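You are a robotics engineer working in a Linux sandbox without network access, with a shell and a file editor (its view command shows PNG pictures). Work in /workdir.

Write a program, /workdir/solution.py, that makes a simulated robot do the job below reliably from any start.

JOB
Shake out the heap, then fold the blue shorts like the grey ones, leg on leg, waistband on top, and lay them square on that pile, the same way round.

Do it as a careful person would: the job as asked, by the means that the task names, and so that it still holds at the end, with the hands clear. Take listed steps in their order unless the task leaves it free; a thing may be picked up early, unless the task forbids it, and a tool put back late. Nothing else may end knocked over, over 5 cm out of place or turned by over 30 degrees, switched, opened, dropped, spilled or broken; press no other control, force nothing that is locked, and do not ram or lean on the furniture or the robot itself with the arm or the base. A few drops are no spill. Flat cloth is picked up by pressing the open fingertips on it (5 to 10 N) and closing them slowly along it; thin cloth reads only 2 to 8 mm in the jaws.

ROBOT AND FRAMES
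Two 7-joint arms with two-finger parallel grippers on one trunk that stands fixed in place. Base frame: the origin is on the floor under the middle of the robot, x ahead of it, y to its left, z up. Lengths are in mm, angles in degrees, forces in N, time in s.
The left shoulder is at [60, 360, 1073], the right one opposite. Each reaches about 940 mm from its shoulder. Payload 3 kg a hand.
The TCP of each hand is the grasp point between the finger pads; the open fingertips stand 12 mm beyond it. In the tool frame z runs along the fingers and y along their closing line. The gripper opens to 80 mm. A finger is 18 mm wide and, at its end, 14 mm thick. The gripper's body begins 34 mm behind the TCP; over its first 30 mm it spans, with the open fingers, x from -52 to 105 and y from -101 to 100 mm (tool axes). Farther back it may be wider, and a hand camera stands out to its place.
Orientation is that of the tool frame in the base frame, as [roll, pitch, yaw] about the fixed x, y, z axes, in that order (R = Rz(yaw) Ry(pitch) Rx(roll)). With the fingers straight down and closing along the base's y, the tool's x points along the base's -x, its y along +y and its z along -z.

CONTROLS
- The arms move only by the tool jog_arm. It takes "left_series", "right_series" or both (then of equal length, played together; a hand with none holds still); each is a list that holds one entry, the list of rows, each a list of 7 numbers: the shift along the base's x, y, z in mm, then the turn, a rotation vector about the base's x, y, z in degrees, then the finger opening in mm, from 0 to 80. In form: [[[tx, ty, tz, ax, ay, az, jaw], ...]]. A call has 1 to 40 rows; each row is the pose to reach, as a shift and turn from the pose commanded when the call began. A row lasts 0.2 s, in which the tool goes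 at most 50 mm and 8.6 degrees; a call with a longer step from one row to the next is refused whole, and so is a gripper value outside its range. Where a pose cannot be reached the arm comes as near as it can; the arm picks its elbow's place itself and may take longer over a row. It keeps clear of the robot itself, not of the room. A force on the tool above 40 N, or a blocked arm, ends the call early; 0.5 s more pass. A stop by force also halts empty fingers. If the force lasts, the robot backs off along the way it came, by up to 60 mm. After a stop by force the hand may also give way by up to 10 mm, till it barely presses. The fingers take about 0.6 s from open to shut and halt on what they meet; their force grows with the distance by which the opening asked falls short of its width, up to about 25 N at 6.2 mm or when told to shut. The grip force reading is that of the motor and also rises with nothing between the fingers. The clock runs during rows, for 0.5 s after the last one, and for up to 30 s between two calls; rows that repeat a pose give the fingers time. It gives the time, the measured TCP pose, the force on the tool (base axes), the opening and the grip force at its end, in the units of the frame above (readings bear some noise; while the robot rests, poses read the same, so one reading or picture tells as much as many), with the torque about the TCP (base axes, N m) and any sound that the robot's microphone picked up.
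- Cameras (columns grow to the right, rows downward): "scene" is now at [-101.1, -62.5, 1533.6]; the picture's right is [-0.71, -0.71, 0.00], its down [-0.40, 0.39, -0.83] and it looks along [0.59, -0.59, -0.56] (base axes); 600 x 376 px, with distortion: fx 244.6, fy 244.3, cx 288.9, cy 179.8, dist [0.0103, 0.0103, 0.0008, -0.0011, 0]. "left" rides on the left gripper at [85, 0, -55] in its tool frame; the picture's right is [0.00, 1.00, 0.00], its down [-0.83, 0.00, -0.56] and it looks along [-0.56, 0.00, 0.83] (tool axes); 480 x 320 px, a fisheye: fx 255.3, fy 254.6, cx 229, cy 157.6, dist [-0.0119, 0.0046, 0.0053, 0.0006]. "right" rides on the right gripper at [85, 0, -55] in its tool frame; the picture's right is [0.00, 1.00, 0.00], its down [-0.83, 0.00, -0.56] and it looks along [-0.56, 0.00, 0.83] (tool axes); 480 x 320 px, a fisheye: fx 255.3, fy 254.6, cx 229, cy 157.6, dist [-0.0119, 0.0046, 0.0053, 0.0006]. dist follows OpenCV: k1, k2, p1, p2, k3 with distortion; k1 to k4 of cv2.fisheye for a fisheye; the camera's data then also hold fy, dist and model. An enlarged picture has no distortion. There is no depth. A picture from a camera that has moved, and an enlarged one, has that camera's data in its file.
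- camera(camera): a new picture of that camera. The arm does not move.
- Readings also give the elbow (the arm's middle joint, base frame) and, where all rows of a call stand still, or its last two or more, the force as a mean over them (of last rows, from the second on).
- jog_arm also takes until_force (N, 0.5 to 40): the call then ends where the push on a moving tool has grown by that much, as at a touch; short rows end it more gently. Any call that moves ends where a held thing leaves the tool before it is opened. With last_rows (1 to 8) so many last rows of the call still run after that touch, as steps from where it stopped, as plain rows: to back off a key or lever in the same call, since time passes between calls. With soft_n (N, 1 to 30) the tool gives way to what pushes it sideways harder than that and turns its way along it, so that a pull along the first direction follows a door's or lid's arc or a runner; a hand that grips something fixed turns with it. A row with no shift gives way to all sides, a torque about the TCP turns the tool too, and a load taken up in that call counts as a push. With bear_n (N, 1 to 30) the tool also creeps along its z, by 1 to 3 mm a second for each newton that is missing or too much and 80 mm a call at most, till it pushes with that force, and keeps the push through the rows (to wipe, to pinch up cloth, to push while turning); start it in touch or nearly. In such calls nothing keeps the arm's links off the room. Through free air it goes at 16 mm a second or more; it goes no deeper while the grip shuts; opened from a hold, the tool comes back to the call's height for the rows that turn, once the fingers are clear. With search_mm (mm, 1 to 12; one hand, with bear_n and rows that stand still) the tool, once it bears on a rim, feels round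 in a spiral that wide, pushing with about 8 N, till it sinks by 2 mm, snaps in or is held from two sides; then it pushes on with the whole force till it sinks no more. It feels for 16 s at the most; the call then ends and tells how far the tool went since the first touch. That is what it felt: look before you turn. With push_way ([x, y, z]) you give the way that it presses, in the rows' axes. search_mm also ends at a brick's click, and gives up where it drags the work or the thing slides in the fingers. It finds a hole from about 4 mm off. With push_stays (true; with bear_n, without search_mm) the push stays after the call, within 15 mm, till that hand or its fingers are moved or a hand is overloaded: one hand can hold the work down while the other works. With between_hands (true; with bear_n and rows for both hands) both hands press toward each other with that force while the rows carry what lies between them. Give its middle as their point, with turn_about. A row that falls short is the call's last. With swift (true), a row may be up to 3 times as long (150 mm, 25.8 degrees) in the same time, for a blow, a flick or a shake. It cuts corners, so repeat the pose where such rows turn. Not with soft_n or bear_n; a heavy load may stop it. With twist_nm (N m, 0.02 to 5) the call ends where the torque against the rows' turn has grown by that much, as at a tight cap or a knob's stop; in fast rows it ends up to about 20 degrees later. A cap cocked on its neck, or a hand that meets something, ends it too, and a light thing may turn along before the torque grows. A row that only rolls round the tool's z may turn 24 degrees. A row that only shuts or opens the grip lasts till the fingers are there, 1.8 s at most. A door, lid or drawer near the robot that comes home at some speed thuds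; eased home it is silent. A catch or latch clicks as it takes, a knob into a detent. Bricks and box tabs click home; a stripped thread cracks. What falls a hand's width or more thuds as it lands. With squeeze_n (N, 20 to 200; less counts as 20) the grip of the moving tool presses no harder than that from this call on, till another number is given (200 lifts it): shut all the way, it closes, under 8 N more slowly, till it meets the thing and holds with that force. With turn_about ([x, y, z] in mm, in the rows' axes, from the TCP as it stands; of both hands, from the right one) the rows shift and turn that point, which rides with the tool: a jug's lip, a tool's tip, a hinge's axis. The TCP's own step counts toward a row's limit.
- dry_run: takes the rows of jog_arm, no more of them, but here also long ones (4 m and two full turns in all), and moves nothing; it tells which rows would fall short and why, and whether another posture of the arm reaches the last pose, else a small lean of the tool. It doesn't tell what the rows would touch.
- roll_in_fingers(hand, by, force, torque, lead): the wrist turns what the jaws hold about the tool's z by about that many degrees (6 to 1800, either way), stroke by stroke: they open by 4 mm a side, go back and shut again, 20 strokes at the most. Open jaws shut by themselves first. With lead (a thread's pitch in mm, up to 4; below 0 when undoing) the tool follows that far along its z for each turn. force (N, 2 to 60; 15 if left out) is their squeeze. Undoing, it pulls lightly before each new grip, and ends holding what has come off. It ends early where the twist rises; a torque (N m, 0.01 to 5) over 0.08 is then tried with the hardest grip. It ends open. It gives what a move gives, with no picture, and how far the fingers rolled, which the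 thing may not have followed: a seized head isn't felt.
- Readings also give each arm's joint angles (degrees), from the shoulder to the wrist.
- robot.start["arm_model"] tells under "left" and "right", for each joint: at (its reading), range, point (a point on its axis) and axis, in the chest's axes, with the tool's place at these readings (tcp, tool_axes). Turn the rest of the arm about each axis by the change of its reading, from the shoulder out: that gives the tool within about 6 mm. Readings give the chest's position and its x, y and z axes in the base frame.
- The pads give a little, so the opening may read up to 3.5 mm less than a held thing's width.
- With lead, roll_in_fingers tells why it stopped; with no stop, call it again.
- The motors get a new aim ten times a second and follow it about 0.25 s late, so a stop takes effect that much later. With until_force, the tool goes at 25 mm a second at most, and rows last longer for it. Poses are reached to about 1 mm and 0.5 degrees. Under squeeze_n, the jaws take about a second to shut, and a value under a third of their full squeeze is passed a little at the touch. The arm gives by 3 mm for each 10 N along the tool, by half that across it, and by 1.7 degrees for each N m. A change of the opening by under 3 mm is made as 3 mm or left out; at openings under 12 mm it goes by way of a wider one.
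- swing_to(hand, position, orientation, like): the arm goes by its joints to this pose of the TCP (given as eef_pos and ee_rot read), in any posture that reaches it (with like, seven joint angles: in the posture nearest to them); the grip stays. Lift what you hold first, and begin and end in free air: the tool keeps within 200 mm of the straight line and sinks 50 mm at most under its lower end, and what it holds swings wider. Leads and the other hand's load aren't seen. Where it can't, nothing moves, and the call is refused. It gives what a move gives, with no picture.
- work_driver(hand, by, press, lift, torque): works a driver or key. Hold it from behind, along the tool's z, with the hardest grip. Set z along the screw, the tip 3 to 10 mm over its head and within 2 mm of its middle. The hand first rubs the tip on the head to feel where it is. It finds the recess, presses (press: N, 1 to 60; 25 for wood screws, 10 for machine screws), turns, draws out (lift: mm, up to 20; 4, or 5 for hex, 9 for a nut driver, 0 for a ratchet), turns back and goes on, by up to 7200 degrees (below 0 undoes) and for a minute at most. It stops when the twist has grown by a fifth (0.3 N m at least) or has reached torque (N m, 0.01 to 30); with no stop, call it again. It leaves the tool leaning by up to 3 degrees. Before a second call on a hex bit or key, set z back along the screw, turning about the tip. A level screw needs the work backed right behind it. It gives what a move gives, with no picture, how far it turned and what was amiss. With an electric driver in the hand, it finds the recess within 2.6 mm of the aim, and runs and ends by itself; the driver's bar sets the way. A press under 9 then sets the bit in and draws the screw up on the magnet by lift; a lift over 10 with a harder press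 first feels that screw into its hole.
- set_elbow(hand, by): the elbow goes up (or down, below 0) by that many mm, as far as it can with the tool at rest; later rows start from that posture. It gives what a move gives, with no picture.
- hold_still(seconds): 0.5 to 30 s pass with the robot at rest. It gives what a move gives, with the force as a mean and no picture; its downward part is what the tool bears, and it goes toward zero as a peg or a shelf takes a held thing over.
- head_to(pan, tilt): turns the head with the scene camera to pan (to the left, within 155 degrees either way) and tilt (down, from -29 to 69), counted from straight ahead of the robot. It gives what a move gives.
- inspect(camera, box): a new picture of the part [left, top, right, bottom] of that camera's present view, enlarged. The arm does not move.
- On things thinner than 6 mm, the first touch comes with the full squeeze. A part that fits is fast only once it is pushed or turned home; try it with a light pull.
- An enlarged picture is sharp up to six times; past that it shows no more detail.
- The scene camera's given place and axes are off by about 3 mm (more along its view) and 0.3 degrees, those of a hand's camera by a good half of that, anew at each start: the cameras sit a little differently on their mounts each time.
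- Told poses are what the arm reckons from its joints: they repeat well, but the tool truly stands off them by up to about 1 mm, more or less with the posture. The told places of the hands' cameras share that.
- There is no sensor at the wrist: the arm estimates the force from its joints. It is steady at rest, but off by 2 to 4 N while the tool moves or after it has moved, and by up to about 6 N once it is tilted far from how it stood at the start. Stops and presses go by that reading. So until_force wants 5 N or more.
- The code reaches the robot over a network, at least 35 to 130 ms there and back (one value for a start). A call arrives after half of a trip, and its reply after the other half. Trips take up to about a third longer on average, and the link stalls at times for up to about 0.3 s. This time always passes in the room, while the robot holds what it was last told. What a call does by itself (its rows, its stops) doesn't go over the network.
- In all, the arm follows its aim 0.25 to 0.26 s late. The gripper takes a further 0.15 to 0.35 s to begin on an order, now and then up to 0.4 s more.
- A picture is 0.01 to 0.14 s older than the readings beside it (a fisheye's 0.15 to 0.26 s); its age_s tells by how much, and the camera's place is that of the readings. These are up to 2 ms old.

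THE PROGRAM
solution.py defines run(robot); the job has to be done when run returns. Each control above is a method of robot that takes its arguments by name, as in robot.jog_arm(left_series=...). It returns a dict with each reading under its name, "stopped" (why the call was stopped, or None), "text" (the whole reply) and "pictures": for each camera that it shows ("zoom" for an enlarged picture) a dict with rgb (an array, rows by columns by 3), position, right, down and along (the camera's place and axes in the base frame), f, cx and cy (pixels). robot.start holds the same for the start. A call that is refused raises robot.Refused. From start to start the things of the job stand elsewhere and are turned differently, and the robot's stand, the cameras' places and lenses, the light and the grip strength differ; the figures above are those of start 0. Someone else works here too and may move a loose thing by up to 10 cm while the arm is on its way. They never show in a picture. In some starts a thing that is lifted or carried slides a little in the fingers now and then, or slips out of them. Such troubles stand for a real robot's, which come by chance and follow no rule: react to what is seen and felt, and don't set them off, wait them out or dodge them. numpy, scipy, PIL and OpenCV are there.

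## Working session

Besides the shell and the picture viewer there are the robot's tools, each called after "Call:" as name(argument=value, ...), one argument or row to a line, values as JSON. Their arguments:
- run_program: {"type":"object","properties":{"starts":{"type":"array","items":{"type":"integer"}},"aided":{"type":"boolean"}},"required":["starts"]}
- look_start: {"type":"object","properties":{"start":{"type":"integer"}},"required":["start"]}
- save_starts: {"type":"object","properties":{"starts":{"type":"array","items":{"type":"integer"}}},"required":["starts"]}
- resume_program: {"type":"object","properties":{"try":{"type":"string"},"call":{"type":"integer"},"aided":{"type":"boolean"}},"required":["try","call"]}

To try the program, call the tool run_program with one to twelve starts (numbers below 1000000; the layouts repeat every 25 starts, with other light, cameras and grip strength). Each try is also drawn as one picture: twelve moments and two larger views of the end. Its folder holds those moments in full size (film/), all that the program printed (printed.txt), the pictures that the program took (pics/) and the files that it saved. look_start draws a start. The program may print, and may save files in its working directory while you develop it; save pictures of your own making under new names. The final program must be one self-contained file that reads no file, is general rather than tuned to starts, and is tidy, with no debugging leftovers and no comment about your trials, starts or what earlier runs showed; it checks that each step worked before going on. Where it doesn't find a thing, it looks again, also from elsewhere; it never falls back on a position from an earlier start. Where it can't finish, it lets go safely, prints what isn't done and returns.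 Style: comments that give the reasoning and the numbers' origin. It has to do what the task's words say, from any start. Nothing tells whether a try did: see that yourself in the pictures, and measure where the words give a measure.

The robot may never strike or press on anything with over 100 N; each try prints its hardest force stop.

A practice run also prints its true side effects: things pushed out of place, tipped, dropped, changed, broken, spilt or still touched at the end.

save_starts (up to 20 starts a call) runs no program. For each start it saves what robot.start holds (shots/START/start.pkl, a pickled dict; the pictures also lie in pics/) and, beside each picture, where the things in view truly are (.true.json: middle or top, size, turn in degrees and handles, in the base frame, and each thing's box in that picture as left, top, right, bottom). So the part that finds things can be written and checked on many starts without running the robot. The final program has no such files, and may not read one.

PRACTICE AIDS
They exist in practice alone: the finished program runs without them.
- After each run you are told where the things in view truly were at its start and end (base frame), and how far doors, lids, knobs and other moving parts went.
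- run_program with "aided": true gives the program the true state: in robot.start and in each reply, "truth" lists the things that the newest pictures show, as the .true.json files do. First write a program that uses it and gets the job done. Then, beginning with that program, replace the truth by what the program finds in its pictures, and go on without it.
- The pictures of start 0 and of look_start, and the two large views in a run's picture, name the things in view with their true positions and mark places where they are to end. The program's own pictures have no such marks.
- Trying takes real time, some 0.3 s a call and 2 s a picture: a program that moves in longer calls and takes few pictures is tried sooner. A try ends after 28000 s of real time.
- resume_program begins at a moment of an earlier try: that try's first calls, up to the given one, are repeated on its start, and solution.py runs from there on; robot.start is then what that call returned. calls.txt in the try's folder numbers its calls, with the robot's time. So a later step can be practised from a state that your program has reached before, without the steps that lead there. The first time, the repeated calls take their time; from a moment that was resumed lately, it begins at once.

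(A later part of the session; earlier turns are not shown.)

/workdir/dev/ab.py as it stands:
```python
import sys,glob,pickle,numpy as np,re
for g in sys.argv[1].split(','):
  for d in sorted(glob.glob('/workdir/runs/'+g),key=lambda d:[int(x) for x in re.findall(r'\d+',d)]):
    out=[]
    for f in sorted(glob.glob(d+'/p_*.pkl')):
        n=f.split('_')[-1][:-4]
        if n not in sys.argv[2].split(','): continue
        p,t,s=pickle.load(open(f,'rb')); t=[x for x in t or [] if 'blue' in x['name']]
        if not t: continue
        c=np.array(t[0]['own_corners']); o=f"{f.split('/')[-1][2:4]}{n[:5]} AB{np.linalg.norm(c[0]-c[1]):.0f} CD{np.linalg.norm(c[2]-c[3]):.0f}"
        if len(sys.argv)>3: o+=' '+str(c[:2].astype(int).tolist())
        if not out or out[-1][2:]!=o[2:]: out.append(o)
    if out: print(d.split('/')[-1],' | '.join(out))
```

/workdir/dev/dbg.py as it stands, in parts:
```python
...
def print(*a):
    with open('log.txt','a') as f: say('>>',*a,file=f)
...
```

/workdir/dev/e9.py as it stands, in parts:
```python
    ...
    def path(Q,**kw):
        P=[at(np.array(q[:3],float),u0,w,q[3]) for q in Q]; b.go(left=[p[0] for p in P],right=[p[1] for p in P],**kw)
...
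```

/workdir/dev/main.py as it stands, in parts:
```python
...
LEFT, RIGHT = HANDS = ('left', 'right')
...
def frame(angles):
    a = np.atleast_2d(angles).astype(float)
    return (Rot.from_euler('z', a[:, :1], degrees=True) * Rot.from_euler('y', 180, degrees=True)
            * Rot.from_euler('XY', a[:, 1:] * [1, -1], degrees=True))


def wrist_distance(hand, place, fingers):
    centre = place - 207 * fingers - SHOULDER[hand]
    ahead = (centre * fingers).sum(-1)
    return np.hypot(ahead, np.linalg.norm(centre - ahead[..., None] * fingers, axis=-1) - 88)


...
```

Call:
run_program(
  starts=[12,13,14,15,16,17,18,19,20,21,22,23],
  aided=true,
)

```text
start 12: the program ran to its end; ended at 278 s after 115 calls; force stops 0; side effects: none; picture: runs/026_start12/film.png
truly, at the start (base frame, mm): blue shorts middle [632.0, -355.0, 778.0], its own corners (two of the hem, then the upper outer ends) [[583.0, -344.0, 746.0], [589.0, -461.0, 746.0], [697.0, -476.0, 748.0], [724.0, -326.0, 748.0]], the middle of its top edge [652.0, -431.0, 746.0], 18% lying open; folded grey shorts middle [612.0, -820.0, 769.0], turned -89.0 degrees
truly, at the end (base frame, mm): blue shorts middle [634.0, -101.0, 756.0], its own corners (two of the hem, then the upper outer ends) [[770.0, -141.0, 759.0], [764.0, -202.0, 755.0], [798.0, -99.0, 768.0], [774.0, -78.0, 756.0]], the middle of its top edge [725.0, 65.0, 762.0], 30% lying open; folded grey shorts middle [612.0, -820.0, 769.0], turned -89.0 degrees; folded grey shorts middle [606.0, -826.0, 753.0], turned -92.0 degrees
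t 277.5 ["trouble: the cloth at [784. -83.] is out of the right hand's reach", 'STOP restart']

start 13: the program ran to its end; ended at 260 s after 108 calls; force stops 0; side effects: none; picture: runs/026_start13/film.png
truly, at the start (base frame, mm): blue shorts middle [632.0, -355.0, 778.0], its own corners (two of the hem, then the upper outer ends) [[583.0, -344.0, 746.0], [589.0, -461.0, 746.0], [697.0, -476.0, 748.0], [724.0, -326.0, 748.0]], the middle of its top edge [652.0, -431.0, 746.0], 18% lying open
truly, at the end (base frame, mm): blue shorts middle [642.0, -111.0, 756.0], its own corners (two of the hem, then the upper outer ends) [[776.0, -201.0, 756.0], [758.0, -211.0, 747.0], [803.0, -87.0, 777.0], [775.0, -69.0, 749.0]], the middle of its top edge [724.0, 69.0, 762.0], 31% lying open; folded grey shorts middle [625.0, -859.0, 769.0], turned -92.0 degrees; folded grey shorts middle [620.0, -865.0, 753.0], turned -95.0 degrees
t 260.2 ["trouble: the cloth at [792. -81.] is out of the right hand's reach", 'STOP restart']

start 14: the program ran to its end; ended at 193 s after 90 calls; force stops 0; side effects: wash shorts is still touched; picture: runs/026_start14/film.png
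truly, at the start (base frame, mm): blue shorts middle [632.0, -355.0, 778.0], its own corners (two of the hem, then the upper outer ends) [[583.0, -344.0, 746.0], [589.0, -461.0, 746.0], [697.0, -476.0, 748.0], [724.0, -326.0, 748.0]], the middle of its top edge [652.0, -431.0, 746.0], 18% lying open
truly, at the end (base frame, mm): blue shorts middle [561.0, -368.0, 765.0], its own corners (two of the hem, then the upper outer ends) [[575.0, -51.0, 758.0], [617.0, -237.0, 751.0], [581.0, -433.0, 789.0], [673.0, -429.0, 747.0]], the middle of its top edge [592.0, -576.0, 765.0], 29% lying open; pillar board middle [730.0, -88.0, 414.0], turned -90.0 degrees
t 193.4 ['STOP slow']

start 15: the program ran to its end; ended at 313 s after 133 calls; force stops 0; side effects: none; picture: runs/026_start15/film.png
truly, at the start (base frame, mm): blue shorts middle [632.0, -355.0, 778.0], its own corners (two of the hem, then the upper outer ends) [[583.0, -344.0, 746.0], [589.0, -461.0, 746.0], [697.0, -476.0, 748.0], [724.0, -326.0, 748.0]], the middle of its top edge [652.0, -431.0, 746.0], 18% lying open; folded grey shorts middle [603.0, -800.0, 769.0], turned -87.0 degrees; folded grey shorts middle [598.0, -806.0, 753.0], turned -90.0 degrees
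truly, at the end (base frame, mm): blue shorts middle [629.0, -89.0, 757.0], its own corners (two of the hem, then the upper outer ends) [[765.0, -142.0, 755.0], [732.0, -161.0, 747.0], [800.0, -89.0, 783.0], [783.0, -72.0, 753.0]], the middle of its top edge [729.0, 69.0, 748.0], 30% lying open; folded grey shorts middle [603.0, -800.0, 769.0], turned -87.0 degrees; folded grey shorts middle [598.0, -806.0, 753.0], turned -90.0 degrees
t 313.3 ["trouble: the cloth at [790. -74.] is out of the right hand's reach", 'STOP restart']

start 16: the program ran to its end; ended at 244 s after 103 calls; force stops 0; side effects: none; picture: runs/026_start16/film.png
truly, at the start (base frame, mm): blue shorts middle [632.0, -355.0, 778.0], its own corners (two of the hem, then the upper outer ends) [[583.0, -344.0, 746.0], [589.0, -461.0, 746.0], [697.0, -476.0, 748.0], [724.0, -326.0, 748.0]], the middle of its top edge [652.0, -431.0, 746.0], 18% lying open; folded grey shorts middle [603.0, -739.0, 769.0], turned -91.0 degrees; folded grey shorts middle [598.0, -745.0, 753.0], turned -94.0 degrees
truly, at the end (base frame, mm): blue shorts middle [633.0, -101.0, 757.0], its own corners (two of the hem, then the upper outer ends) [[785.0, -167.0, 751.0], [671.0, -190.0, 746.0], [779.0, -84.0, 784.0], [780.0, -95.0, 750.0]], the middle of its top edge [726.0, 66.0, 750.0], 29% lying open; folded grey shorts middle [603.0, -739.0, 769.0], turned -91.0 degrees; folded grey shorts middle [598.0, -745.0, 753.0], turned -94.0 degrees
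t 244.3 ["trouble: the cloth at [788. -73.] is out of the right hand's reach", 'STOP restart']

start 17: the program ran to its end; ended at 258 s after 110 calls; force stops 0; side effects: none; picture: runs/026_start17/film.png
truly, at the start (base frame, mm): blue shorts middle [632.0, -355.0, 778.0], its own corners (two of the hem, then the upper outer ends) [[583.0, -344.0, 746.0], [589.0, -461.0, 746.0], [697.0, -476.0, 748.0], [724.0, -326.0, 748.0]], the middle of its top edge [652.0, -431.0, 746.0], 18% lying open; folded grey shorts middle [669.0, -692.0, 769.0], turned -79.0 degrees; folded grey shorts middle [665.0, -699.0, 753.0], turned -82.0 degrees
truly, at the end (base frame, mm): blue shorts middle [647.0, -121.0, 758.0], its own corners (two of the hem, then the upper outer ends) [[754.0, -193.0, 746.0], [655.0, -245.0, 746.0], [795.0, -94.0, 784.0], [781.0, -64.0, 752.0]], the middle of its top edge [711.0, 57.0, 766.0], 29% lying open; folded grey shorts middle [669.0, -692.0, 769.0], turned -79.0 degrees; folded grey shorts middle [665.0, -699.0, 753.0], turned -82.0 degrees
t 258.1 ["trouble: the cloth at [789. -86.] is out of the right hand's reach", 'STOP restart']

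start 18: the program ran to its end; ended at 298 s after 127 calls; force stops 0; side effects: none; picture: runs/026_start18/film.png
truly, at the start (base frame, mm): blue shorts middle [632.0, -355.0, 778.0], its own corners (two of the hem, then the upper outer ends) [[583.0, -344.0, 746.0], [589.0, -461.0, 746.0], [697.0, -476.0, 748.0], [724.0, -326.0, 748.0]], the middle of its top edge [652.0, -431.0, 746.0], 18% lying open
truly, at the end (base frame, mm): blue shorts middle [623.0, -62.0, 760.0], its own corners (two of the hem, then the upper outer ends) [[799.0, -163.0, 760.0], [502.0, -89.0, 807.0], [796.0, -84.0, 752.0], [767.0, -67.0, 754.0]], the middle of its top edge [708.0, 63.0, 768.0], 32% lying open; folded grey shorts middle [601.0, -745.0, 769.0], turned -88.0 degrees; folded grey shorts middle [595.0, -751.0, 753.0], turned -91.0 degrees
t 298.1 ["trouble: the cloth at [781. -66.] is out of the right hand's reach", 'STOP restart']

start 19: the program ran to its end; ended at 110 s after 44 calls; force stops 0; side effects: none; picture: runs/026_start19/film.png
truly, at the start (base frame, mm): blue shorts middle [632.0, -355.0, 778.0], its own corners (two of the hem, then the upper outer ends) [[583.0, -344.0, 746.0], [589.0, -461.0, 746.0], [697.0, -476.0, 748.0], [724.0, -326.0, 748.0]], the middle of its top edge [652.0, -431.0, 746.0], 18% lying open; folded grey shorts middle [576.0, -721.0, 769.0], turned -87.0 degrees; folded grey shorts middle [570.0, -728.0, 753.0], turned -90.0 degrees
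truly, at the end (base frame, mm): blue shorts middle [621.0, -199.0, 784.0], its own corners (two of the hem, then the upper outer ends) [[701.0, -132.0, 747.0], [693.0, -264.0, 838.0], [672.0, -115.0, 759.0], [532.0, -214.0, 746.0]], the middle of its top edge [501.0, -155.0, 750.0], 16% lying open; folded grey shorts middle [576.0, -721.0, 769.0], turned -87.0 degrees; folded grey shorts middle [570.0, -728.0, 753.0], turned -90.0 degrees
t 110.4 ['trouble: the right hand has lost the cloth', 'STOP restart']

start 20: the program ran to its end; ended at 238 s after 101 calls; force stops 0; side effects: none; picture: runs/026_start20/film.png
truly, at the start (base frame, mm): blue shorts middle [632.0, -355.0, 778.0], its own corners (two of the hem, then the upper outer ends) [[583.0, -344.0, 746.0], [589.0, -461.0, 746.0], [697.0, -476.0, 748.0], [724.0, -326.0, 748.0]], the middle of its top edge [652.0, -431.0, 746.0], 18% lying open
truly, at the end (base frame, mm): blue shorts middle [554.0, -175.0, 759.0], its own corners (two of the hem, then the upper outer ends) [[561.0, 17.0, 746.0], [566.0, -381.0, 762.0], [668.0, -326.0, 746.0], [665.0, 9.0, 748.0]], the middle of its top edge [713.0, -160.0, 746.0], 47% lying open; folded grey shorts middle [689.0, -702.0, 769.0], turned -101.0 degrees; folded grey shorts middle [683.0, -707.0, 753.0], turned -103.0 degrees
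t 237.8 ['trouble: the far edge is only 318 mm wide', 'STOP restart']

start 21: the program ran to its end; ended at 263 s after 115 calls; force stops 0; side effects: none; picture: runs/026_start21/film.png
truly, at the start (base frame, mm): blue shorts middle [632.0, -355.0, 778.0], its own corners (two of the hem, then the upper outer ends) [[583.0, -344.0, 746.0], [589.0, -461.0, 746.0], [697.0, -476.0, 748.0], [724.0, -326.0, 748.0]], the middle of its top edge [652.0, -431.0, 746.0], 18% lying open; folded grey shorts middle [634.0, -696.0, 769.0], turned -87.0 degrees; folded grey shorts middle [629.0, -702.0, 753.0], turned -90.0 degrees
truly, at the end (base frame, mm): blue shorts middle [644.0, -89.0, 758.0], its own corners (two of the hem, then the upper outer ends) [[783.0, -167.0, 757.0], [722.0, -154.0, 746.0], [799.0, -56.0, 793.0], [804.0, -62.0, 754.0]], the middle of its top edge [734.0, 92.0, 758.0], 30% lying open; folded grey shorts middle [634.0, -696.0, 769.0], turned -87.0 degrees; folded grey shorts middle [629.0, -702.0, 753.0], turned -90.0 degrees
t 262.9 ["trouble: the cloth at [807. -43.] is out of the right hand's reach", 'STOP restart']

start 22: the program ran to its end; ended at 288 s after 115 calls; force stops 0; side effects: none; picture: runs/026_start22/film.png
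truly, at the start (base frame, mm): blue shorts middle [632.0, -355.0, 778.0], its own corners (two of the hem, then the upper outer ends) [[583.0, -344.0, 746.0], [589.0, -461.0, 746.0], [697.0, -476.0, 748.0], [724.0, -326.0, 748.0]], the middle of its top edge [652.0, -431.0, 746.0], 18% lying open
truly, at the end (base frame, mm): blue shorts middle [639.0, -111.0, 758.0], its own corners (two of the hem, then the upper outer ends) [[763.0, -199.0, 747.0], [666.0, -172.0, 746.0], [777.0, -91.0, 788.0], [795.0, -82.0, 752.0]], the middle of its top edge [735.0, 57.0, 761.0], 30% lying open; folded grey shorts middle [580.0, -844.0, 769.0], turned -86.0 degrees; folded grey shorts middle [575.0, -851.0, 753.0], turned -89.0 degrees
t 288.2 ["trouble: the cloth at [791. -84.] is out of the right hand's reach", 'STOP restart']

start 23: the program ran to its end; ended at 233 s after 101 calls; force stops 0; side effects: none; picture: runs/026_start23/film.png
truly, at the start (base frame, mm): blue shorts middle [632.0, -355.0, 778.0], its own corners (two of the hem, then the upper outer ends) [[583.0, -344.0, 746.0], [589.0, -461.0, 746.0], [697.0, -476.0, 748.0], [724.0, -326.0, 748.0]], the middle of its top edge [652.0, -431.0, 746.0], 18% lying open
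truly, at the end (base frame, mm): blue shorts middle [642.0, -110.0, 759.0], its own corners (two of the hem, then the upper outer ends) [[771.0, -208.0, 746.0], [637.0, -203.0, 746.0], [801.0, -95.0, 776.0], [789.0, -77.0, 747.0]], the middle of its top edge [734.0, 61.0, 763.0], 30% lying open; folded grey shorts middle [596.0, -839.0, 769.0], turned -91.0 degrees; folded grey shorts middle [591.0, -845.0, 753.0], turned -93.0 degrees
t 233.3 ["trouble: the cloth at [787. -85.] is out of the right hand's reach", 'STOP restart']
```

```bash
cd /workdir; for d in runs/026_start*; do echo "== $d"; grep '>>' $d/log.txt | grep -v 'hanging from\|variant' | cut -c1-150; done
```

```text
== runs/026_start12
>> two corners held: 595 mm apart, hanging 342 mm deep, 240 mm wide at the bottom, lowest -107 mm off the middle
>> two corners held: 568 mm apart, hanging 432 mm deep, 345 mm wide at the bottom, lowest -158 mm off the middle
>> far corners [703.  18.] [ 761. -332.]: 355 mm apart, edge bulges 7 mm
>> waistband held: 346 mm between the hands
>> waistband lies 370 mm wide at [671.  64.] [ 677. -306.]
>> upper leg ends 96 mm short of the waistband
>> folded waistband: 178 mm wide at [ 677. -132.] [ 669. -310.]
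>> fold {'TILT': 4, 'LAY': 0, 'SKEW': 10}
>> folded waistband held: 139 mm between the hands
>> folded shorts at [ 647.2 -107.4   22.9]
>> edges out by [12. 10. 12. 10.]
>> folded waistband: 183 mm wide at [729.  68.] [815. -94.]
>> trouble: the cloth at [784. -83.] is out of the right hand's reach
>> STOP restart
== runs/026_start13
>> two corners held: 657 mm apart, hanging 471 mm deep, 273 mm wide at the bottom, lowest 38 mm off the middle
>> far corners [735.   0.] [ 745. -362.]: 362 mm apart, edge bulges 2 mm
>> waistband held: 335 mm between the hands
>> waistband lies 370 mm wide at [671.  60.] [ 677. -310.]
>> upper leg ends 60 mm short of the waistband
>> folded waistband: 176 mm wide at [ 679. -138.] [ 667. -314.]
>> fold {'TILT': 8, 'LAY': 0, 'SKEW': 30}
>> folded waistband held: 134 mm between the hands
>> folded shorts at [ 661.7 -114.2   28.9]
>> edges out by [11.  8. 11.  8.]
>> folded waistband: 188 mm wide at [725.  70.] [823. -90.]
>> trouble: the cloth at [792. -81.] is out of the right hand's reach
>> STOP restart
== runs/026_start14
>> two corners held: 613 mm apart, hanging 405 mm deep, 252 mm wide at the bottom, lowest 60 mm off the middle
>> two corners held: 556 mm apart, hanging 201 mm deep, 390 mm wide at the bottom, lowest 21 mm off the middle
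>> STOP slow
== runs/026_start15
>> two corners held: 661 mm apart, hanging 432 mm deep, 297 mm wide at the bottom, lowest 55 mm off the middle
>> far corners [715.   0.] [ 733. -358.]: 358 mm apart, edge bulges 2 mm
>> waistband held: 337 mm between the hands
>> waistband lies 370 mm wide at [665.  62.] [ 671. -308.]
>> upper leg ends 70 mm short of the waistband
>> folded waistband: 156 mm wide at [ 677. -134.] [ 673. -290.]
>> fold {'TILT': 4, 'LAY': 1, 'SKEW': 30}
>> folded waistband held: 112 mm between the hands
>> folded shorts at [ 649.1 -109.7   25.4]
>> edges out by [ 8. -2.  8. -2.]
>> folded waistband: 182 mm wide at [727.  54.] [ 805. -110.]
>> fold {'TILT': 8, 'LAY': 0, 'SKEW': 10}
>> folded waistband held: 142 mm between the hands
>> folded shorts at [642.9 -92.3  20.4]
>> edges out by [24.  5. 24.  5.]
>> folded waistband: 190 mm wide at [725.  80.] [821. -84.]
>> trouble: the cloth at [790. -74.] is out of the right hand's reach
>> STOP restart
== runs/026_start16
>> two corners held: 668 mm apart, hanging 408 mm deep, 285 mm wide at the bottom, lowest 53 mm off the middle
>> far corners [733. -12.] [ 743. -372.]: 360 mm apart, edge bulges 5 mm
>> waistband held: 336 mm between the hands
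>> waistband lies 362 mm wide at [673.  60.] [ 677. -302.]
>> upper leg ends 93 mm short of the waistband
>> folded waistband: 166 mm wide at [ 677. -126.] [ 679. -292.]
>> fold {'TILT': 8, 'LAY': 1, 'SKEW': 10}
>> folded waistband held: 124 mm between the hands
>> folded shorts at [ 650.8 -111.3   22.2]
>> edges out by [10.  3. 10.  3.]
>> folded waistband: 174 mm wide at [739.  70.] [819. -84.]
>> trouble: the cloth at [788. -73.] is out of the right hand's reach
>> STOP restart
== runs/026_start17
>> two corners held: 621 mm apart, hanging 477 mm deep, 300 mm wide at the bottom, lowest 20 mm off the middle
>> far corners [727.   0.] [ 735. -362.]: 362 mm apart, edge bulges 7 mm
>> waistband held: 335 mm between the hands
>> waistband lies 372 mm wide at [673.  58.] [ 671. -314.]
>> upper leg ends 63 mm short of the waistband
>> folded waistband: 185 mm wide at [ 683. -138.] [ 665. -322.]
>> fold {'TILT': 12, 'LAY': 1, 'SKEW': 30}
>> folded waistband held: 148 mm between the hands
>> folded shorts at [ 662.4 -119.5   31. ]
>> edges out by [0. 5. 0. 5.]
>> folded waistband: 185 mm wide at [719.  60.] [821. -94.]
>> trouble: the cloth at [789. -86.] is out of the right hand's reach
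>> STOP restart
== runs/026_start18
>> two corners held: 611 mm apart, hanging 465 mm deep, 282 mm wide at the bottom, lowest 10 mm off the middle
>> far corners [721.  -6.] [ 713. -372.]: 366 mm apart, edge bulges 3 mm
>> waistband held: 339 mm between the hands
>> waistband lies 364 mm wide at [679.  56.] [ 675. -308.]
>> upper leg ends 43 mm short of the waistband
>> folded waistband: 182 mm wide at [ 677. -140.] [ 673. -322.]
>> folded waistband: 178 mm wide at [ 681. -140.] [ 679. -318.]
>> folded waistband: 174 mm wide at [ 689. -144.] [ 683. -318.]
>> fold {'TILT': 4, 'LAY': 2, 'SKEW': 30}
>> folded waistband held: 132 mm between the hands
>> folded shorts at [625.9 -59.5  36.3]
>> edges out by [ 1. 44.  1. 44.]
>> folded waistband: 158 mm wide at [727.  58.] [813. -74.]
>> trouble: the cloth at [781. -66.] is out of the right hand's reach
>> STOP restart
== runs/026_start19
>> trouble: the right hand has lost the cloth
>> STOP restart
== runs/026_start20
>> two corners held: 629 mm apart, hanging 222 mm deep, 486 mm wide at the bottom, lowest -96 mm off the middle
>> two corners held: 608 mm apart, hanging 405 mm deep, 273 mm wide at the bottom, lowest -151 mm off the middle
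>> far corners [467. 132.] [ 753. -378.]: 585 mm apart, edge bulges 22 mm
>> waistband held: 390 mm between the hands
>> far corners [679.  18.] [ 759. -290.]: 318 mm apart, edge bulges 14 mm
>> trouble: the far edge is only 318 mm wide
>> STOP restart
== runs/026_start21
>> two corners held: 593 mm apart, hanging 387 mm deep, 249 mm wide at the bottom, lowest 86 mm off the middle
>> two corners held: 614 mm apart, hanging 489 mm deep, 396 mm wide at the bottom, lowest -213 mm off the middle
>> far corners [767.  -2.] [ 749. -348.]: 346 mm apart, edge bulges 0 mm
>> waistband held: 332 mm between the hands
>> waistband lies 358 mm wide at [665.  52.] [ 677. -306.]
>> upper leg ends 158 mm short of the waistband
>> folded waistband: 166 mm wide at [ 673. -130.] [ 677. -296.]
>> fold {'TILT': 4, 'LAY': 0, 'SKEW': 10}
>> folded waistband held: 121 mm between the hands
>> folded shorts at [656.6 -96.9  25. ]
>> edges out by [21.  0. 21.  0.]
>> folded waistband: 180 mm wide at [737.  98.] [839. -50.]
>> trouble: the cloth at [807. -43.] is out of the right hand's reach
>> STOP restart
== runs/026_start22
>> two corners held: 596 mm apart, hanging 390 mm deep, 186 mm wide at the bottom, lowest -109 mm off the middle
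>> two corners held: 601 mm apart, hanging 351 mm deep, 354 mm wide at the bottom, lowest -3 mm off the middle
>> far corners [691. -12.] [ 715. -356.]: 345 mm apart, edge bulges 5 mm
>> waistband held: 326 mm between the hands
>> waistband lies 352 mm wide at [683.  52.] [ 669. -300.]
>> upper leg ends 98 mm short of the waistband
>> folded waistband: 167 mm wide at [ 681. -130.] [ 663. -296.]
>> fold {'TILT': 8, 'LAY': 0, 'SKEW': 30}
>> folded waistband held: 126 mm between the hands
>> folded shorts at [ 660.4 -110.4   27.2]
>> edges out by [12.  5. 12.  5.]
>> folded waistband: 179 mm wide at [741.  64.] [821. -96.]
>> trouble: the cloth at [791. -84.] is out of the right hand's reach
>> STOP restart
== runs/026_start23
>> two corners held: 574 mm apart, hanging 531 mm deep, 393 mm wide at the bottom, lowest 76 mm off the middle
>> far corners [765.  20.] [ 761. -330.]: 350 mm apart, edge bulges 5 mm
>> waistband held: 324 mm between the hands
>> waistband lies 354 mm wide at [667.  50.] [ 677. -304.]
>> upper leg ends inf mm short of the waistband
>> folded waistband: 178 mm wide at [ 675. -136.] [ 667. -314.]
>> fold {'TILT': 12, 'LAY': 0, 'SKEW': 10}
>> folded waistband held: 137 mm between the hands
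>> folded shorts at [ 668.8 -109.5   29.5]
>> edges out by [11.  9. 11.  9.]
>> folded waistband: 186 mm wide at [733.  70.] [817. -96.]
>> trouble: the cloth at [787. -85.] is out of the right hand's reach
>> STOP restart
```

```bash
cd /workdir && cat dev/fin.py; python3 dev/ab.py '026*' measureR; python3 dev/fin.py v1.png '026*' 5 380
```

```text
"""fin.py out glob: top views (in the pile's frame) of the package before and after each step on the pile"""
import sys,re; sys.path.insert(0,'/workdir/dev')
from viz import *
import main
ds=[]
for g in sys.argv[2].split(','): ds+=sorted(glob.glob('/workdir/runs/'+g),key=lambda d:[int(x) for x in re.findall(r'\d+',d)])
W=int(sys.argv[4]) if len(sys.argv)>4 else 320; ims=[]
def view(p,pose,z,label):
    U,V=np.meshgrid(np.linspace(220,-220,W),np.linspace(220,-220,W),indexing='ij')
    xy=np.stack([U,V],-1)@main.axes(pose[2])+pose[:2]
    uv=project(p,np.dstack([xy,np.full_like(U,z)])).astype(np.float32); o=cv2.remap(p['rgb'],uv[...,0],uv[...,1],cv2.INTER_CUBIC)
    cv2.polylines(o,[((220-main.OUTLINE[:,::-1])*W/440).astype(np.int32)],True,(255,0,0),1)
    cv2.putText(o,label,(2,W-6),0,.42,(255,255,255),1,cv2.LINE_AA); return o
num=lambda s:np.array([float(x) for x in s[s.index('[')+1:s.index(']')].split()])
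for d in ds:
    pile=pend=None
    for l in open(d+'/log.txt'):
        m=re.search(r'PIC (\d+) (\w+R) ',l+' ')
        if m: f=f'{d}/p_{int(m[1]):02d}_{m[2]}.pkl'
        lab=d.split('/')[-1]
        if l.startswith('>> pile at'): pile=num(l)
        if l.startswith('>> folded shorts at'): pend=(load(f),num(l),757)
        if l.startswith('>> edges out') and pend: ims.append(view(*pend,lab+' T'+l[15:l.index(']')+1])); pend=None
        if l.startswith('>> on the pile'): ims.append(view(load(f),pile,785,lab+' '+l[l.rindex('['):].strip()))
save(sys.argv[1],mont(ims,int(sys.argv[3])))
026_start12 15measu AB61 CD34
026_start13 13measu AB22 CD43
026_start15 13measu AB105 CD41 | 15measu AB39 CD38
026_start16 13measu AB116 CD36
026_start17 13measu AB112 CD46
026_start18 15measu AB310 CD34
026_start21 15measu AB63 CD40
026_start22 15measu AB101 CD41
026_start23 13measu AB134 CD36
```

View /workdir/v1.png

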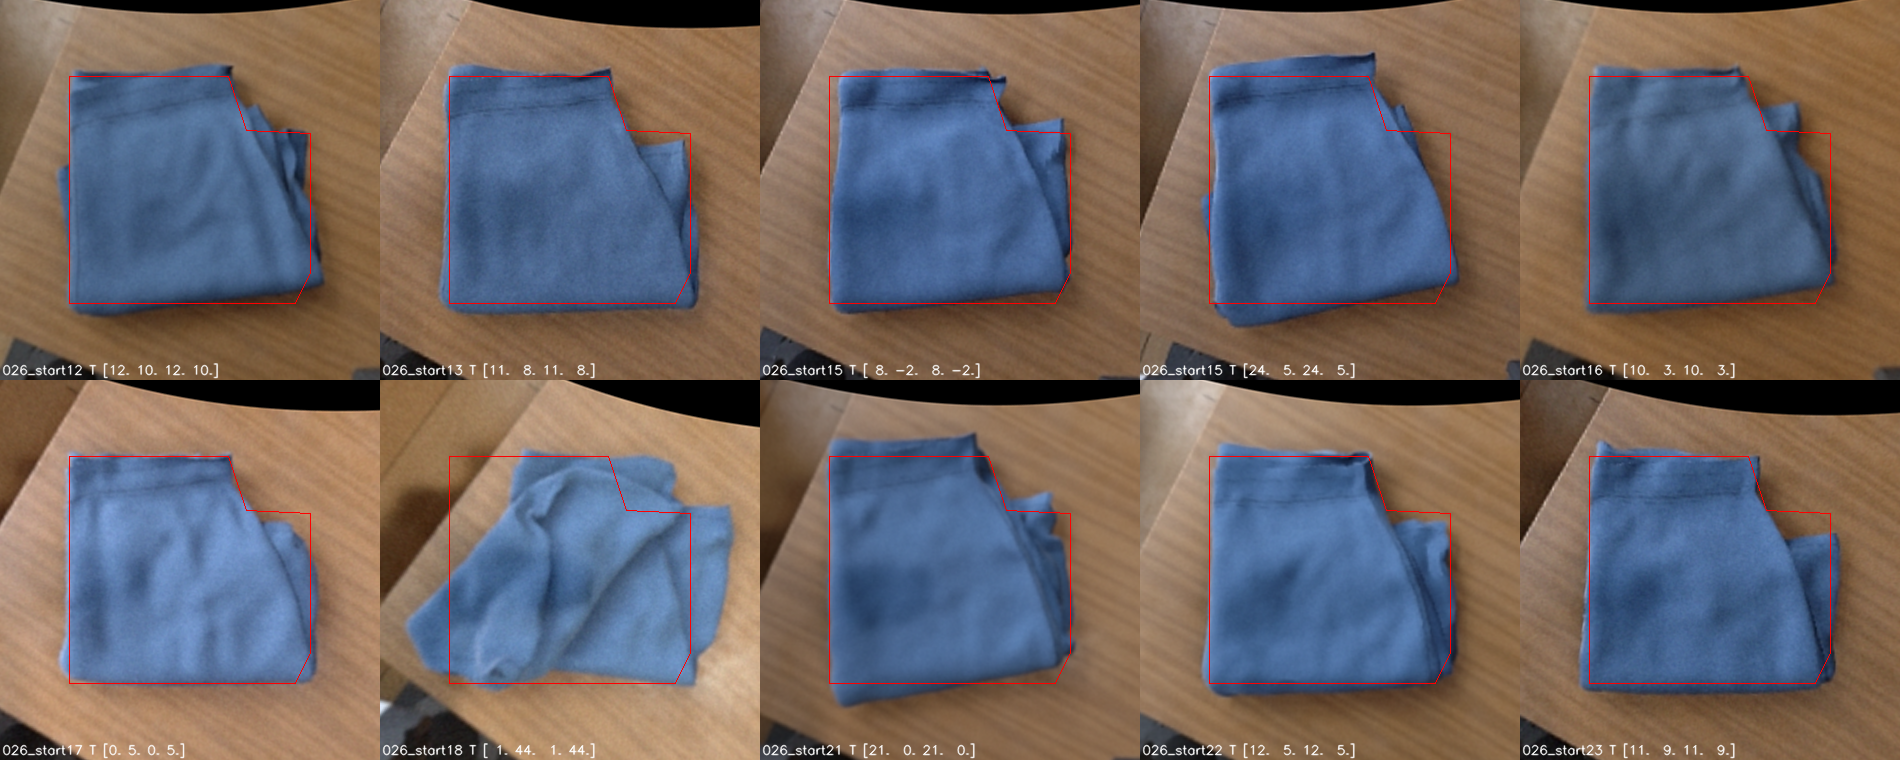

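```bash
cd /workdir && sed -n '1,60p' runs/026_start19/log.txt | cut -c1-170; echo; grep -n 'take_folded_band\|fold_across' runs/026_start18/log.txt | cut -c1-170
```

```text
>> variant 19 {}
1 1.2 run turn_head l:[482, -60, 1045] F[0, 0, 0] w79.9 r:[397, -444, 1040] F[0, 0, 0] w79.9 
2   PIC 1 run ([[583, -344, 746], [589, -461, 746], [697, -476, 748], [724, -326, 748]], 'neck', [652.0, -431.0, 746.0], 'open', 0.18, 'top', 863.0)
3 4.5 take_heap go l:[479, 280, 1000] F[0, 0, 1] w79.9 r:[480, -600, 1000] F[0, 2, 2] w79.9 
4   PIC 2 takeheap ([[583, -344, 746], [589, -461, 746], [697, -476, 748], [724, -326, 748]], 'neck', [652.0, -431.0, 746.0], 'open', 0.18, 'top', 863.0)
5 10.3 take_heap search r:[565, -360, 1101] F[0, -1, 1] w79.9 
6   PIC 3 takeheapR ([[583, -344, 746], [589, -461, 746], [697, -476, 748], [724, -326, 748]], 'neck', [652.0, -431.0, 746.0], 'open', 0.18, 'top', 863.0)
7 16.1 take_heap go r:[631, -362, 899] F[0, 0, 2] w79.9 
8 17.9 take_heap go r:[632, -361, 811] F[-1, 2, 4] w79.9 
9 20.5 take_heap shift r:[631, -361, 811] F[2, 0, 2] w6.6 
10 24.5 hang_and_trail go r:[590, -80, 1280] F[1, 1, -2] w6.0 
11 25.3 hang_and_trail shake r:[590, -80, 1319] F[1, 1, -3] w6.0 
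12 27.9 hang_and_trail shake r:[590, -80, 1279] F[0, 2, -2] w6.2 
13 29.0 hang_and_trail hanging l:[479, 280, 1000] F[-1, 1, 0] w79.9 r:[590, -80, 1279] F[0, 2, -2] w6.2 
14   PIC 4 hangandtrail ([[499, -87, 827], [642, -119, 1106], [635, -106, 1073], [618, -99, 865]], 'neck', [642.0, -103.0, 1008.0], 'open', 0.1, 'top', 1298.0)
>> hanging from one hand: 535 mm long
15 35.0 hang_and_trail go r:[570, -530, 960] F[1, 2, -1] w6.0 
16 37.1 find_hems go r:[571, -450, 814] F[-1, 0, 1] w6.0 
17 38.7 find_hems release r:[571, -449, 815] F[0, 0, 1] w79.9 
18 40.3 find_hems release r:[571, -450, 935] F[1, 0, -2] w79.9 
19   PIC 5 taketip ([[499, -179, 762], [608, -546, 746], [572, -568, 748], [625, -303, 750]], 'neck', [571.0, -457.0, 746.0], 'open', 0.24, 'top', 837.0)
20 43.1 take_tip take r:[510, -204, 781] F[0, 1, 1] w70.0 
21 45.2 take_tip pinch r:[511, -205, 760] F[0, 1, 3] w70.0 7 (right hand): the force on the tool changed by as much as 
22 51.4 take_tip pinch r:[511, -204, 760] F[0, -1, 6] w5.0 
23 55.8 hang_and_trail go r:[590, -80, 1447] F[0, 1, -2] w4.8 
24 56.8 hang_and_trail shake r:[589, -80, 1487] F[0, 1, -1] w4.8 
25 59.7 hang_and_trail shake r:[590, -80, 1447] F[1, 0, -2] w4.8 
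26 60.8 hang_and_trail hanging l:[479, 280, 1000] F[-1, 1, 0] w79.9 r:[590, -80, 1447] F[1, -1, -2] w4.8 
27   PIC 6 hangandtrail ([[580, -59, 1464], [521, -51, 767], [593, -148, 788], [706, -6, 1007]], 'neck', [636.0, -63.0, 902.0], 'open', 0.11, 'top', 1466.0)
>> hanging from one hand: 705 mm long
28 67.2 hang_and_trail go r:[570, -530, 986] F[0, 2, 1] w4.3 
29   PIC 7 taketip ([[567, -505, 998], [567, 72, 763], [598, -38, 747], [630, -241, 746]], 'neck', [599.0, -204.0, 746.0], 'open', 0.34, 'top', 1004.0)
30 70.1 take_tip take l:[560, 48, 780] F[0, 2, 2] w70.0 
31 72.2 take_tip pinch l:[560, 48, 760] F[0, 0, 2] w70.0 7 (left hand): the force on the tool changed by as much as w
32 75.0 take_tip pinch l:[560, 48, 759] F[1, 0, 6] w3.4 
33 78.2 hold_by_hems hold_up l:[479, 26, 1217] F[1, 0, -2] w3.4 r:[480, -445, 1220] F[0, 1, 0] w4.3 
34 83.7 hold_by_hems tighten l:[479, 152, 1217] F[0, 0, -1] w3.2 r:[479, -570, 1220] F[0, 1, -1] w0.0 26 (right hand): the held thing left the tool; the commanded
>> trouble: the right hand has lost the cloth
35 85.3 put_down shift r:[480, -570, 1220] F[0, 1, -1] w79.8 
36 86.8 put_down reset r:[480, -570, 1220] F[0, 1, -1] w79.8 
37 90.0 put_down reset l:[480, 151, 1216] F[0, 1, -2] w3.2 r:[500, -419, 1195] F[0, 1, 1] w79.8 
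38 93.2 put_down park r:[480, -601, 1000] F[1, 0, 1] w79.8 
39 94.6 put_down reset l:[479, 151, 1216] F[-1, 1, -2] w3.2 
40 97.8 put_down reset l:[500, 240, 1195] F[-1, 0, -1] w3.4 r:[480, -601, 1000] F[-1, 1, 1] w79.8 
41 104.0 put_down go l:[639, -200, 856] F[0, 1, 1] w3.1 
42 105.4 put_down release l:[640, -200, 855] F[0, 1, 0] w79.9 
43 107.0 put_down release l:[640, -199, 955] F[-1, 1, -2] w79.9 
44 110.4 put_down park l:[479, 280, 1000] F[-1, 0, -1] w79.9 
>> STOP restart

87:78 183.3 take_folded_band take r:[651, -298, 781] F[-1, 1, -1] w75.6 
88:79 185.2 take_folded_band pinch r:[652, -298, 763] F[-1, 1, -2] w75.6 7 (right hand): the force on the tool changed by as much as 
89:80 189.2 take_folded_band pinch r:[653, -298, 761] F[-3, 0, 10] w3.9 
90:81 191.5 take_folded_band release l:[481, 280, 1000] F[0, -2, 1] w59.9 r:[653, -298, 763] F[-1, 0, -1] w59.6 
91:82 193.1 take_folded_band release l:[480, 280, 1100] F[0, 0, -1] w59.9 r:[651, -298, 856] F[0, 2, -1] w59.6 
92:83 196.0 take_folded_band park l:[481, 280, 1000] F[0, 0, 0] w79.8 r:[480, -600, 1000] F[-1, 3, 0] w79.5 
95:85 199.2 take_folded_band take r:[650, -293, 781] F[0, 1, -2] w75.6 
96:86 201.1 take_folded_band pinch r:[650, -293, 763] F[1, 2, 0] w75.6 7 (right hand): the force on the tool changed by as much as 
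97:87 204.8 take_folded_band pinch r:[650, -294, 762] F[-2, 1, 8] w4.2 
98:88 208.4 take_folded_band take l:[651, -158, 781] F[-1, -1, 3] w70.0 
99:89 210.1 take_folded_band pinch l:[651, -158, 770] F[0, -1, 2] w70.0 5 (left hand): the force on the tool changed by as much as w
100:90 214.1 take_folded_band pinch l:[651, -160, 767] F[-1, -2, 10] w2.8 
101:91 216.5 take_folded_band release l:[651, -160, 768] F[0, 0, 2] w59.6 r:[651, -294, 762] F[1, 2, 2] w60.2 
102:92 218.0 take_folded_band release l:[651, -157, 859] F[0, 1, 2] w59.6 r:[651, -294, 862] F[-1, 2, -1] w60.2 
103:93 221.4 take_folded_band park l:[479, 279, 1001] F[-1, 0, 1] w79.5 r:[479, -601, 1000] F[-1, 0, -2] w80.1 
106:95 224.7 take_folded_band take r:[646, -292, 781] F[0, 1, 0] w75.9 
107:96 226.6 take_folded_band pinch r:[647, -292, 763] F[1, 1, 2] w75.9 7 (right hand): the force on the tool changed by as much as 
108:97 230.9 take_folded_band pinch r:[648, -292, 764] F[0, 1, 8] w5.6 
109:98 234.4 take_folded_band take l:[651, -161, 781] F[0, 0, 2] w69.7 
110:99 236.3 take_folded_band pinch l:[651, -161, 766] F[0, 0, 3] w69.7 6 (left hand): the force on the tool changed by as much as w
111:100 240.3 take_folded_band pinch l:[650, -163, 768] F[-3, -2, 11] w4.5 
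113:101 241.9 fold_across go l:[621, -161, 877] F[-1, -1, 0] w4.2 r:[618, -292, 878] F[1, 2, -2] w5.3 
114:102 244.9 fold_across go l:[519, -46, 1270] F[0, 0, -1] w4.2 r:[521, -174, 1270] F[1, 1, -4] w5.3 
115:103 246.1 fold_across tighten l:[519, -41, 1271] F[0, -2, 1] w4.2 r:[520, -179, 1270] F[0, 2, -4] w5.3 3 (left hand): the force on the tool changed by as much as w
116:104 246.8 fold_across tighten l:[520, -43, 1270] F[-2, 0, 0] w4.2 r:[521, -176, 1270] F[-1, 0, -3] w5.3 
118:105 248.6 fold_across go l:[573, -119, 1274] F[0, 0, 0] w4.2 r:[631, -236, 1267] F[0, 2, -2] w5.3 
119:106 249.7 fold_across shake l:[590, -109, 1309] F[0, -1, 0] w4.2 r:[648, -227, 1300] F[-1, 2, -1] w5.3 
120:107 252.6 fold_across shake l:[573, -119, 1275] F[0, -1, -1] w4.2 r:[631, -237, 1266] F[-1, 0, -3] w5.3 
121:108 254.2 fold_across go l:[571, -114, 1204] F[0, 0, 1] w4.2 r:[629, -232, 1195] F[0, 0, -1] w5.3 
122:109 255.7 fold_across go l:[574, -118, 1270] F[0, 0, -1] w4.2 r:[631, -237, 1260] F[0, 2, -1] w5.3 
123:110 258.9 fold_across go l:[790, 8, 1255] F[0, -1, 0] w4.2 r:[847, -111, 1246] F[-3, 1, -1] w5.3 
124:111 263.2 fold_across go l:[402, -141, 995] F[1, 0, -1] w4.2 r:[467, -255, 994] F[-1, 2, -2] w5.3 
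125:112 267.6 fold_across go l:[692, 27, 774] F[-1, -1, 2] w4.2 r:[758, -87, 774] F[-1, 0, 1] w5.3 
126:113 269.1 fold_across release l:[692, 27, 773] F[0, 0, 1] w49.8 r:[758, -87, 773] F[0, 1, 0] w49.6 
127:114 270.7 fold_across release l:[709, 38, 864] F[0, -1, 2] w49.8 r:[775, -78, 864] F[-1, 1, 0] w49.8 
128:115 273.4 fold_across park l:[480, 280, 1000] F[-1, -1, 0] w79.8 
```

```bash
cd /workdir && cat dev/m.py; ls runs/026_start18/*.pkl | xargs -n1 basename | tr '\n' ' '; python3 - <<'E'
import sys; sys.path.insert(0,'dev')
from main import *
for spot in [(788,-80),(807,-43),(750,-95),(748,-80)]:
  for tip in (-4,4,10,16):
    f=frame([[120,tip,17]]).apply([0,0,1]); print(spot,tip,wrist_distance(RIGHT,np.array([*spot,759.]),f).round(),f.round(2))
E
```

```text
#!/usr/bin/env python3
"""m.py out 'glob of runs' 'name1,name2' cols width [o]"""
import sys,re; sys.path.insert(0,'/workdir/dev')
from viz import *
out,rg,names,cols,w=sys.argv[1:6]; mode=sys.argv[6] if len(sys.argv)>6 else ''
ds=[]
for g in rg.split(','): ds+=sorted(glob.glob('/workdir/runs/'+g),key=lambda d:[int(x) for x in re.findall(r'\d+',d)])
ims=[]
for d in ds:
    for n in names.split(','):
        fs=sorted(glob.glob(f'{d}/p_*_{n}.pkl'))
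        if not fs: ims.append(np.zeros((10,int(w),3),np.uint8)); continue
        for f in fs:
            p=load(f); im=p['rgb'].copy()
            if mode.startswith('o'):
                a=[float(x) for x in mode[1:].split(',')] if len(mode)>1 else [747,350,1100,-650,200]
                im=ortho(p,a[0],a[1:3],a[3:5],(a[4]-a[3])/int(w),grid=True)
            im=cv2.resize(im,(int(w),int(im.shape[0]*int(w)/im.shape[1])),interpolation=cv2.INTER_AREA)
            cv2.putText(im,d.split('/')[-1]+' '+f.split('/')[-1][2:-4],(2,im.shape[0]-6),0,.45,(255,0,255),1,cv2.LINE_AA); ims.append(im)
save(out,mont(ims,int(cols)))
p_01_run.pkl p_02_takeheap.pkl p_03_takeheapR.pkl p_04_hangandtrail.pkl p_05_taketip.pkl p_06_hangandtrail.pkl p_07_taketip.pkl p_08_holdbyhems.pkl p_09_takefarcorners.pkl p_10_foldlegonleg.pkl p_11_uncoverband.pkl p_12_takefoldedband.pkl p_13_takefoldedband.pkl p_14_takefoldedband.pkl p_15_measureR.pkl p_16_takefoldedband.pkl (788, -80) -4 [726.] [[-0.2   0.22 -0.95]]
(788, -80) 4 [700.] [[-0.09  0.29 -0.95]]
(788, -80) 10 [682.] [[-0.    0.34 -0.94]]
(788, -80) 16 [667.] [[ 0.08  0.38 -0.92]]
(807, -43) -4 [755.] [[-0.2   0.22 -0.95]]
(807, -43) 4 [729.] [[-0.09  0.29 -0.95]]
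(807, -43) 10 [711.] [[-0.    0.34 -0.94]]
(807, -43) 16 [695.] [[ 0.08  0.38 -0.92]]
(750, -95) -4 [685.] [[-0.2   0.22 -0.95]]
(750, -95) 4 [660.] [[-0.09  0.29 -0.95]]
(750, -95) 10 [642.] [[-0.    0.34 -0.94]]
(750, -95) 16 [627.] [[ 0.08  0.38 -0.92]]
(748, -80) -4 [688.] [[-0.2   0.22 -0.95]]
(748, -80) 4 [662.] [[-0.09  0.29 -0.95]]
(748, -80) 10 [645.] [[-0.    0.34 -0.94]]
(748, -80) 16 [629.] [[ 0.08  0.38 -0.92]]
```

```bash
cd /workdir && for d in runs/021_start* runs/025_start* runs/026_start*; do echo -n "$d "; grep 'fold_across go' $d/log.txt | head -1 | grep -o 'w[0-9.]*' | tr '\n' ' '; grep '>> folded waistband:' $d/log.txt | head -1 | cut -c22-70 | tr '\n' ' '; grep '>> edges out' $d/log.txt | head -1 | cut -c1-60;  echo; done | grep w; python3 dev/m.py v1.png '026_start18,026_start13' foldlegonleg,uncoverband,takefoldedband 4 480 o750,330,800,-440,200
```

```text
runs/021_start13 w6.8 w6.8 176 mm wide at [ 673. -134.] [ 673. -310.] >> edges out by [ 7. -8.  7. -8.] mm (near, right, far, left
runs/021_start15 w7.5 w5.8 154 mm wide at [ 677. -126.] [ 675. -280.] >> edges out by [4. 1. 4. 1.] mm (near, right, far, left), 2
runs/021_start19 w7.1 w6.6 158 mm wide at [ 677. -130.] [ 675. -288.] >> edges out by [ 9. -3.  9. -3.] mm (near, right, far, left
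runs/021_start21 w6.5 w5.6 158 mm wide at [ 681. -132.] [ 679. -290.] >> edges out by [6. 4. 6. 4.] mm (near, right, far, left), 0
runs/021_start23 w6.6 w7.0 150 mm wide at [ 675. -134.] [ 667. -284.] >> edges out by [9. 8. 9. 8.] mm (near, right, far, left), 0
runs/025_start1 w10.4 w7.2 160 mm wide at [ 671. -142.] [ 669. -302.] >> edges out by [14. 29. 14. 29.] mm (near, right, far, left
runs/025_start2 w5.5 w6.0 179 mm wide at [ 687. -142.] [ 671. -320.] >> edges out by [8. 2. 8. 2.] mm (near, right, far, left), 0
runs/025_start4 w6.0 w5.3 183 mm wide at [ 685. -142.] [ 667. -324.] >> edges out by [ 1. 20.  1. 20.] mm (near, right, far, left
runs/025_start5 w7.3 w7.0 174 mm wide at [ 677. -138.] [ 679. -312.] >> edges out by [  3. -11.   3. -11.] mm (near, right, far, 
runs/025_start6 w6.4 w5.9 162 mm wide at [ 681. -134.] [ 679. -296.] >> edges out by [ 7. 11.  7. 11.] mm (near, right, far, left
runs/025_start7 w5.9 w5.9 178 mm wide at [ 685. -134.] [ 677. -312.] >> edges out by [6. 1. 6. 1.] mm (near, right, far, left), 0
runs/025_start8 w7.8 w5.5 174 mm wide at [ 685. -120.] [ 721. -290.] >> edges out by [ 8. 42.  8. 42.] mm (near, right, far, left
runs/025_start9 w5.8 w4.2 178 mm wide at [ 677. -134.] [ 687. -312.] >> edges out by [-4. -5. -4. -5.] mm (near, right, far, left
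runs/026_start12 w7.0 w4.8 178 mm wide at [ 677. -132.] [ 669. -310.] >> edges out by [12. 10. 12. 10.]
runs/026_start13 w5.6 w6.4 176 mm wide at [ 679. -138.] [ 667. -314.] >> edges out by [11.  8. 11.  8.]
runs/026_start15 w7.5 w6.7 156 mm wide at [ 677. -134.] [ 673. -290.] >> edges out by [ 8. -2.  8. -2.]
runs/026_start16 w5.7 w4.9 166 mm wide at [ 677. -126.] [ 679. -292.] >> edges out by [10.  3. 10.  3.]
runs/026_start17 w11.3 w4.9 185 mm wide at [ 683. -138.] [ 665. -322.] >> edges out by [0. 5. 0. 5.]
runs/026_start18 w4.2 w5.3 182 mm wide at [ 677. -140.] [ 673. -322.] >> edges out by [ 1. 44.  1. 44.]
runs/026_start21 w5.6 w6.5 166 mm wide at [ 673. -130.] [ 677. -296.] >> edges out by [21.  0. 21.  0.]
runs/026_start22 w5.9 w7.3 167 mm wide at [ 681. -130.] [ 663. -296.] >> edges out by [12.  5. 12.  5.]
runs/026_start23 w6.6 w8.2 178 mm wide at [ 675. -136.] [ 667. -314.] >> edges out by [11.  9. 11.  9.]
```

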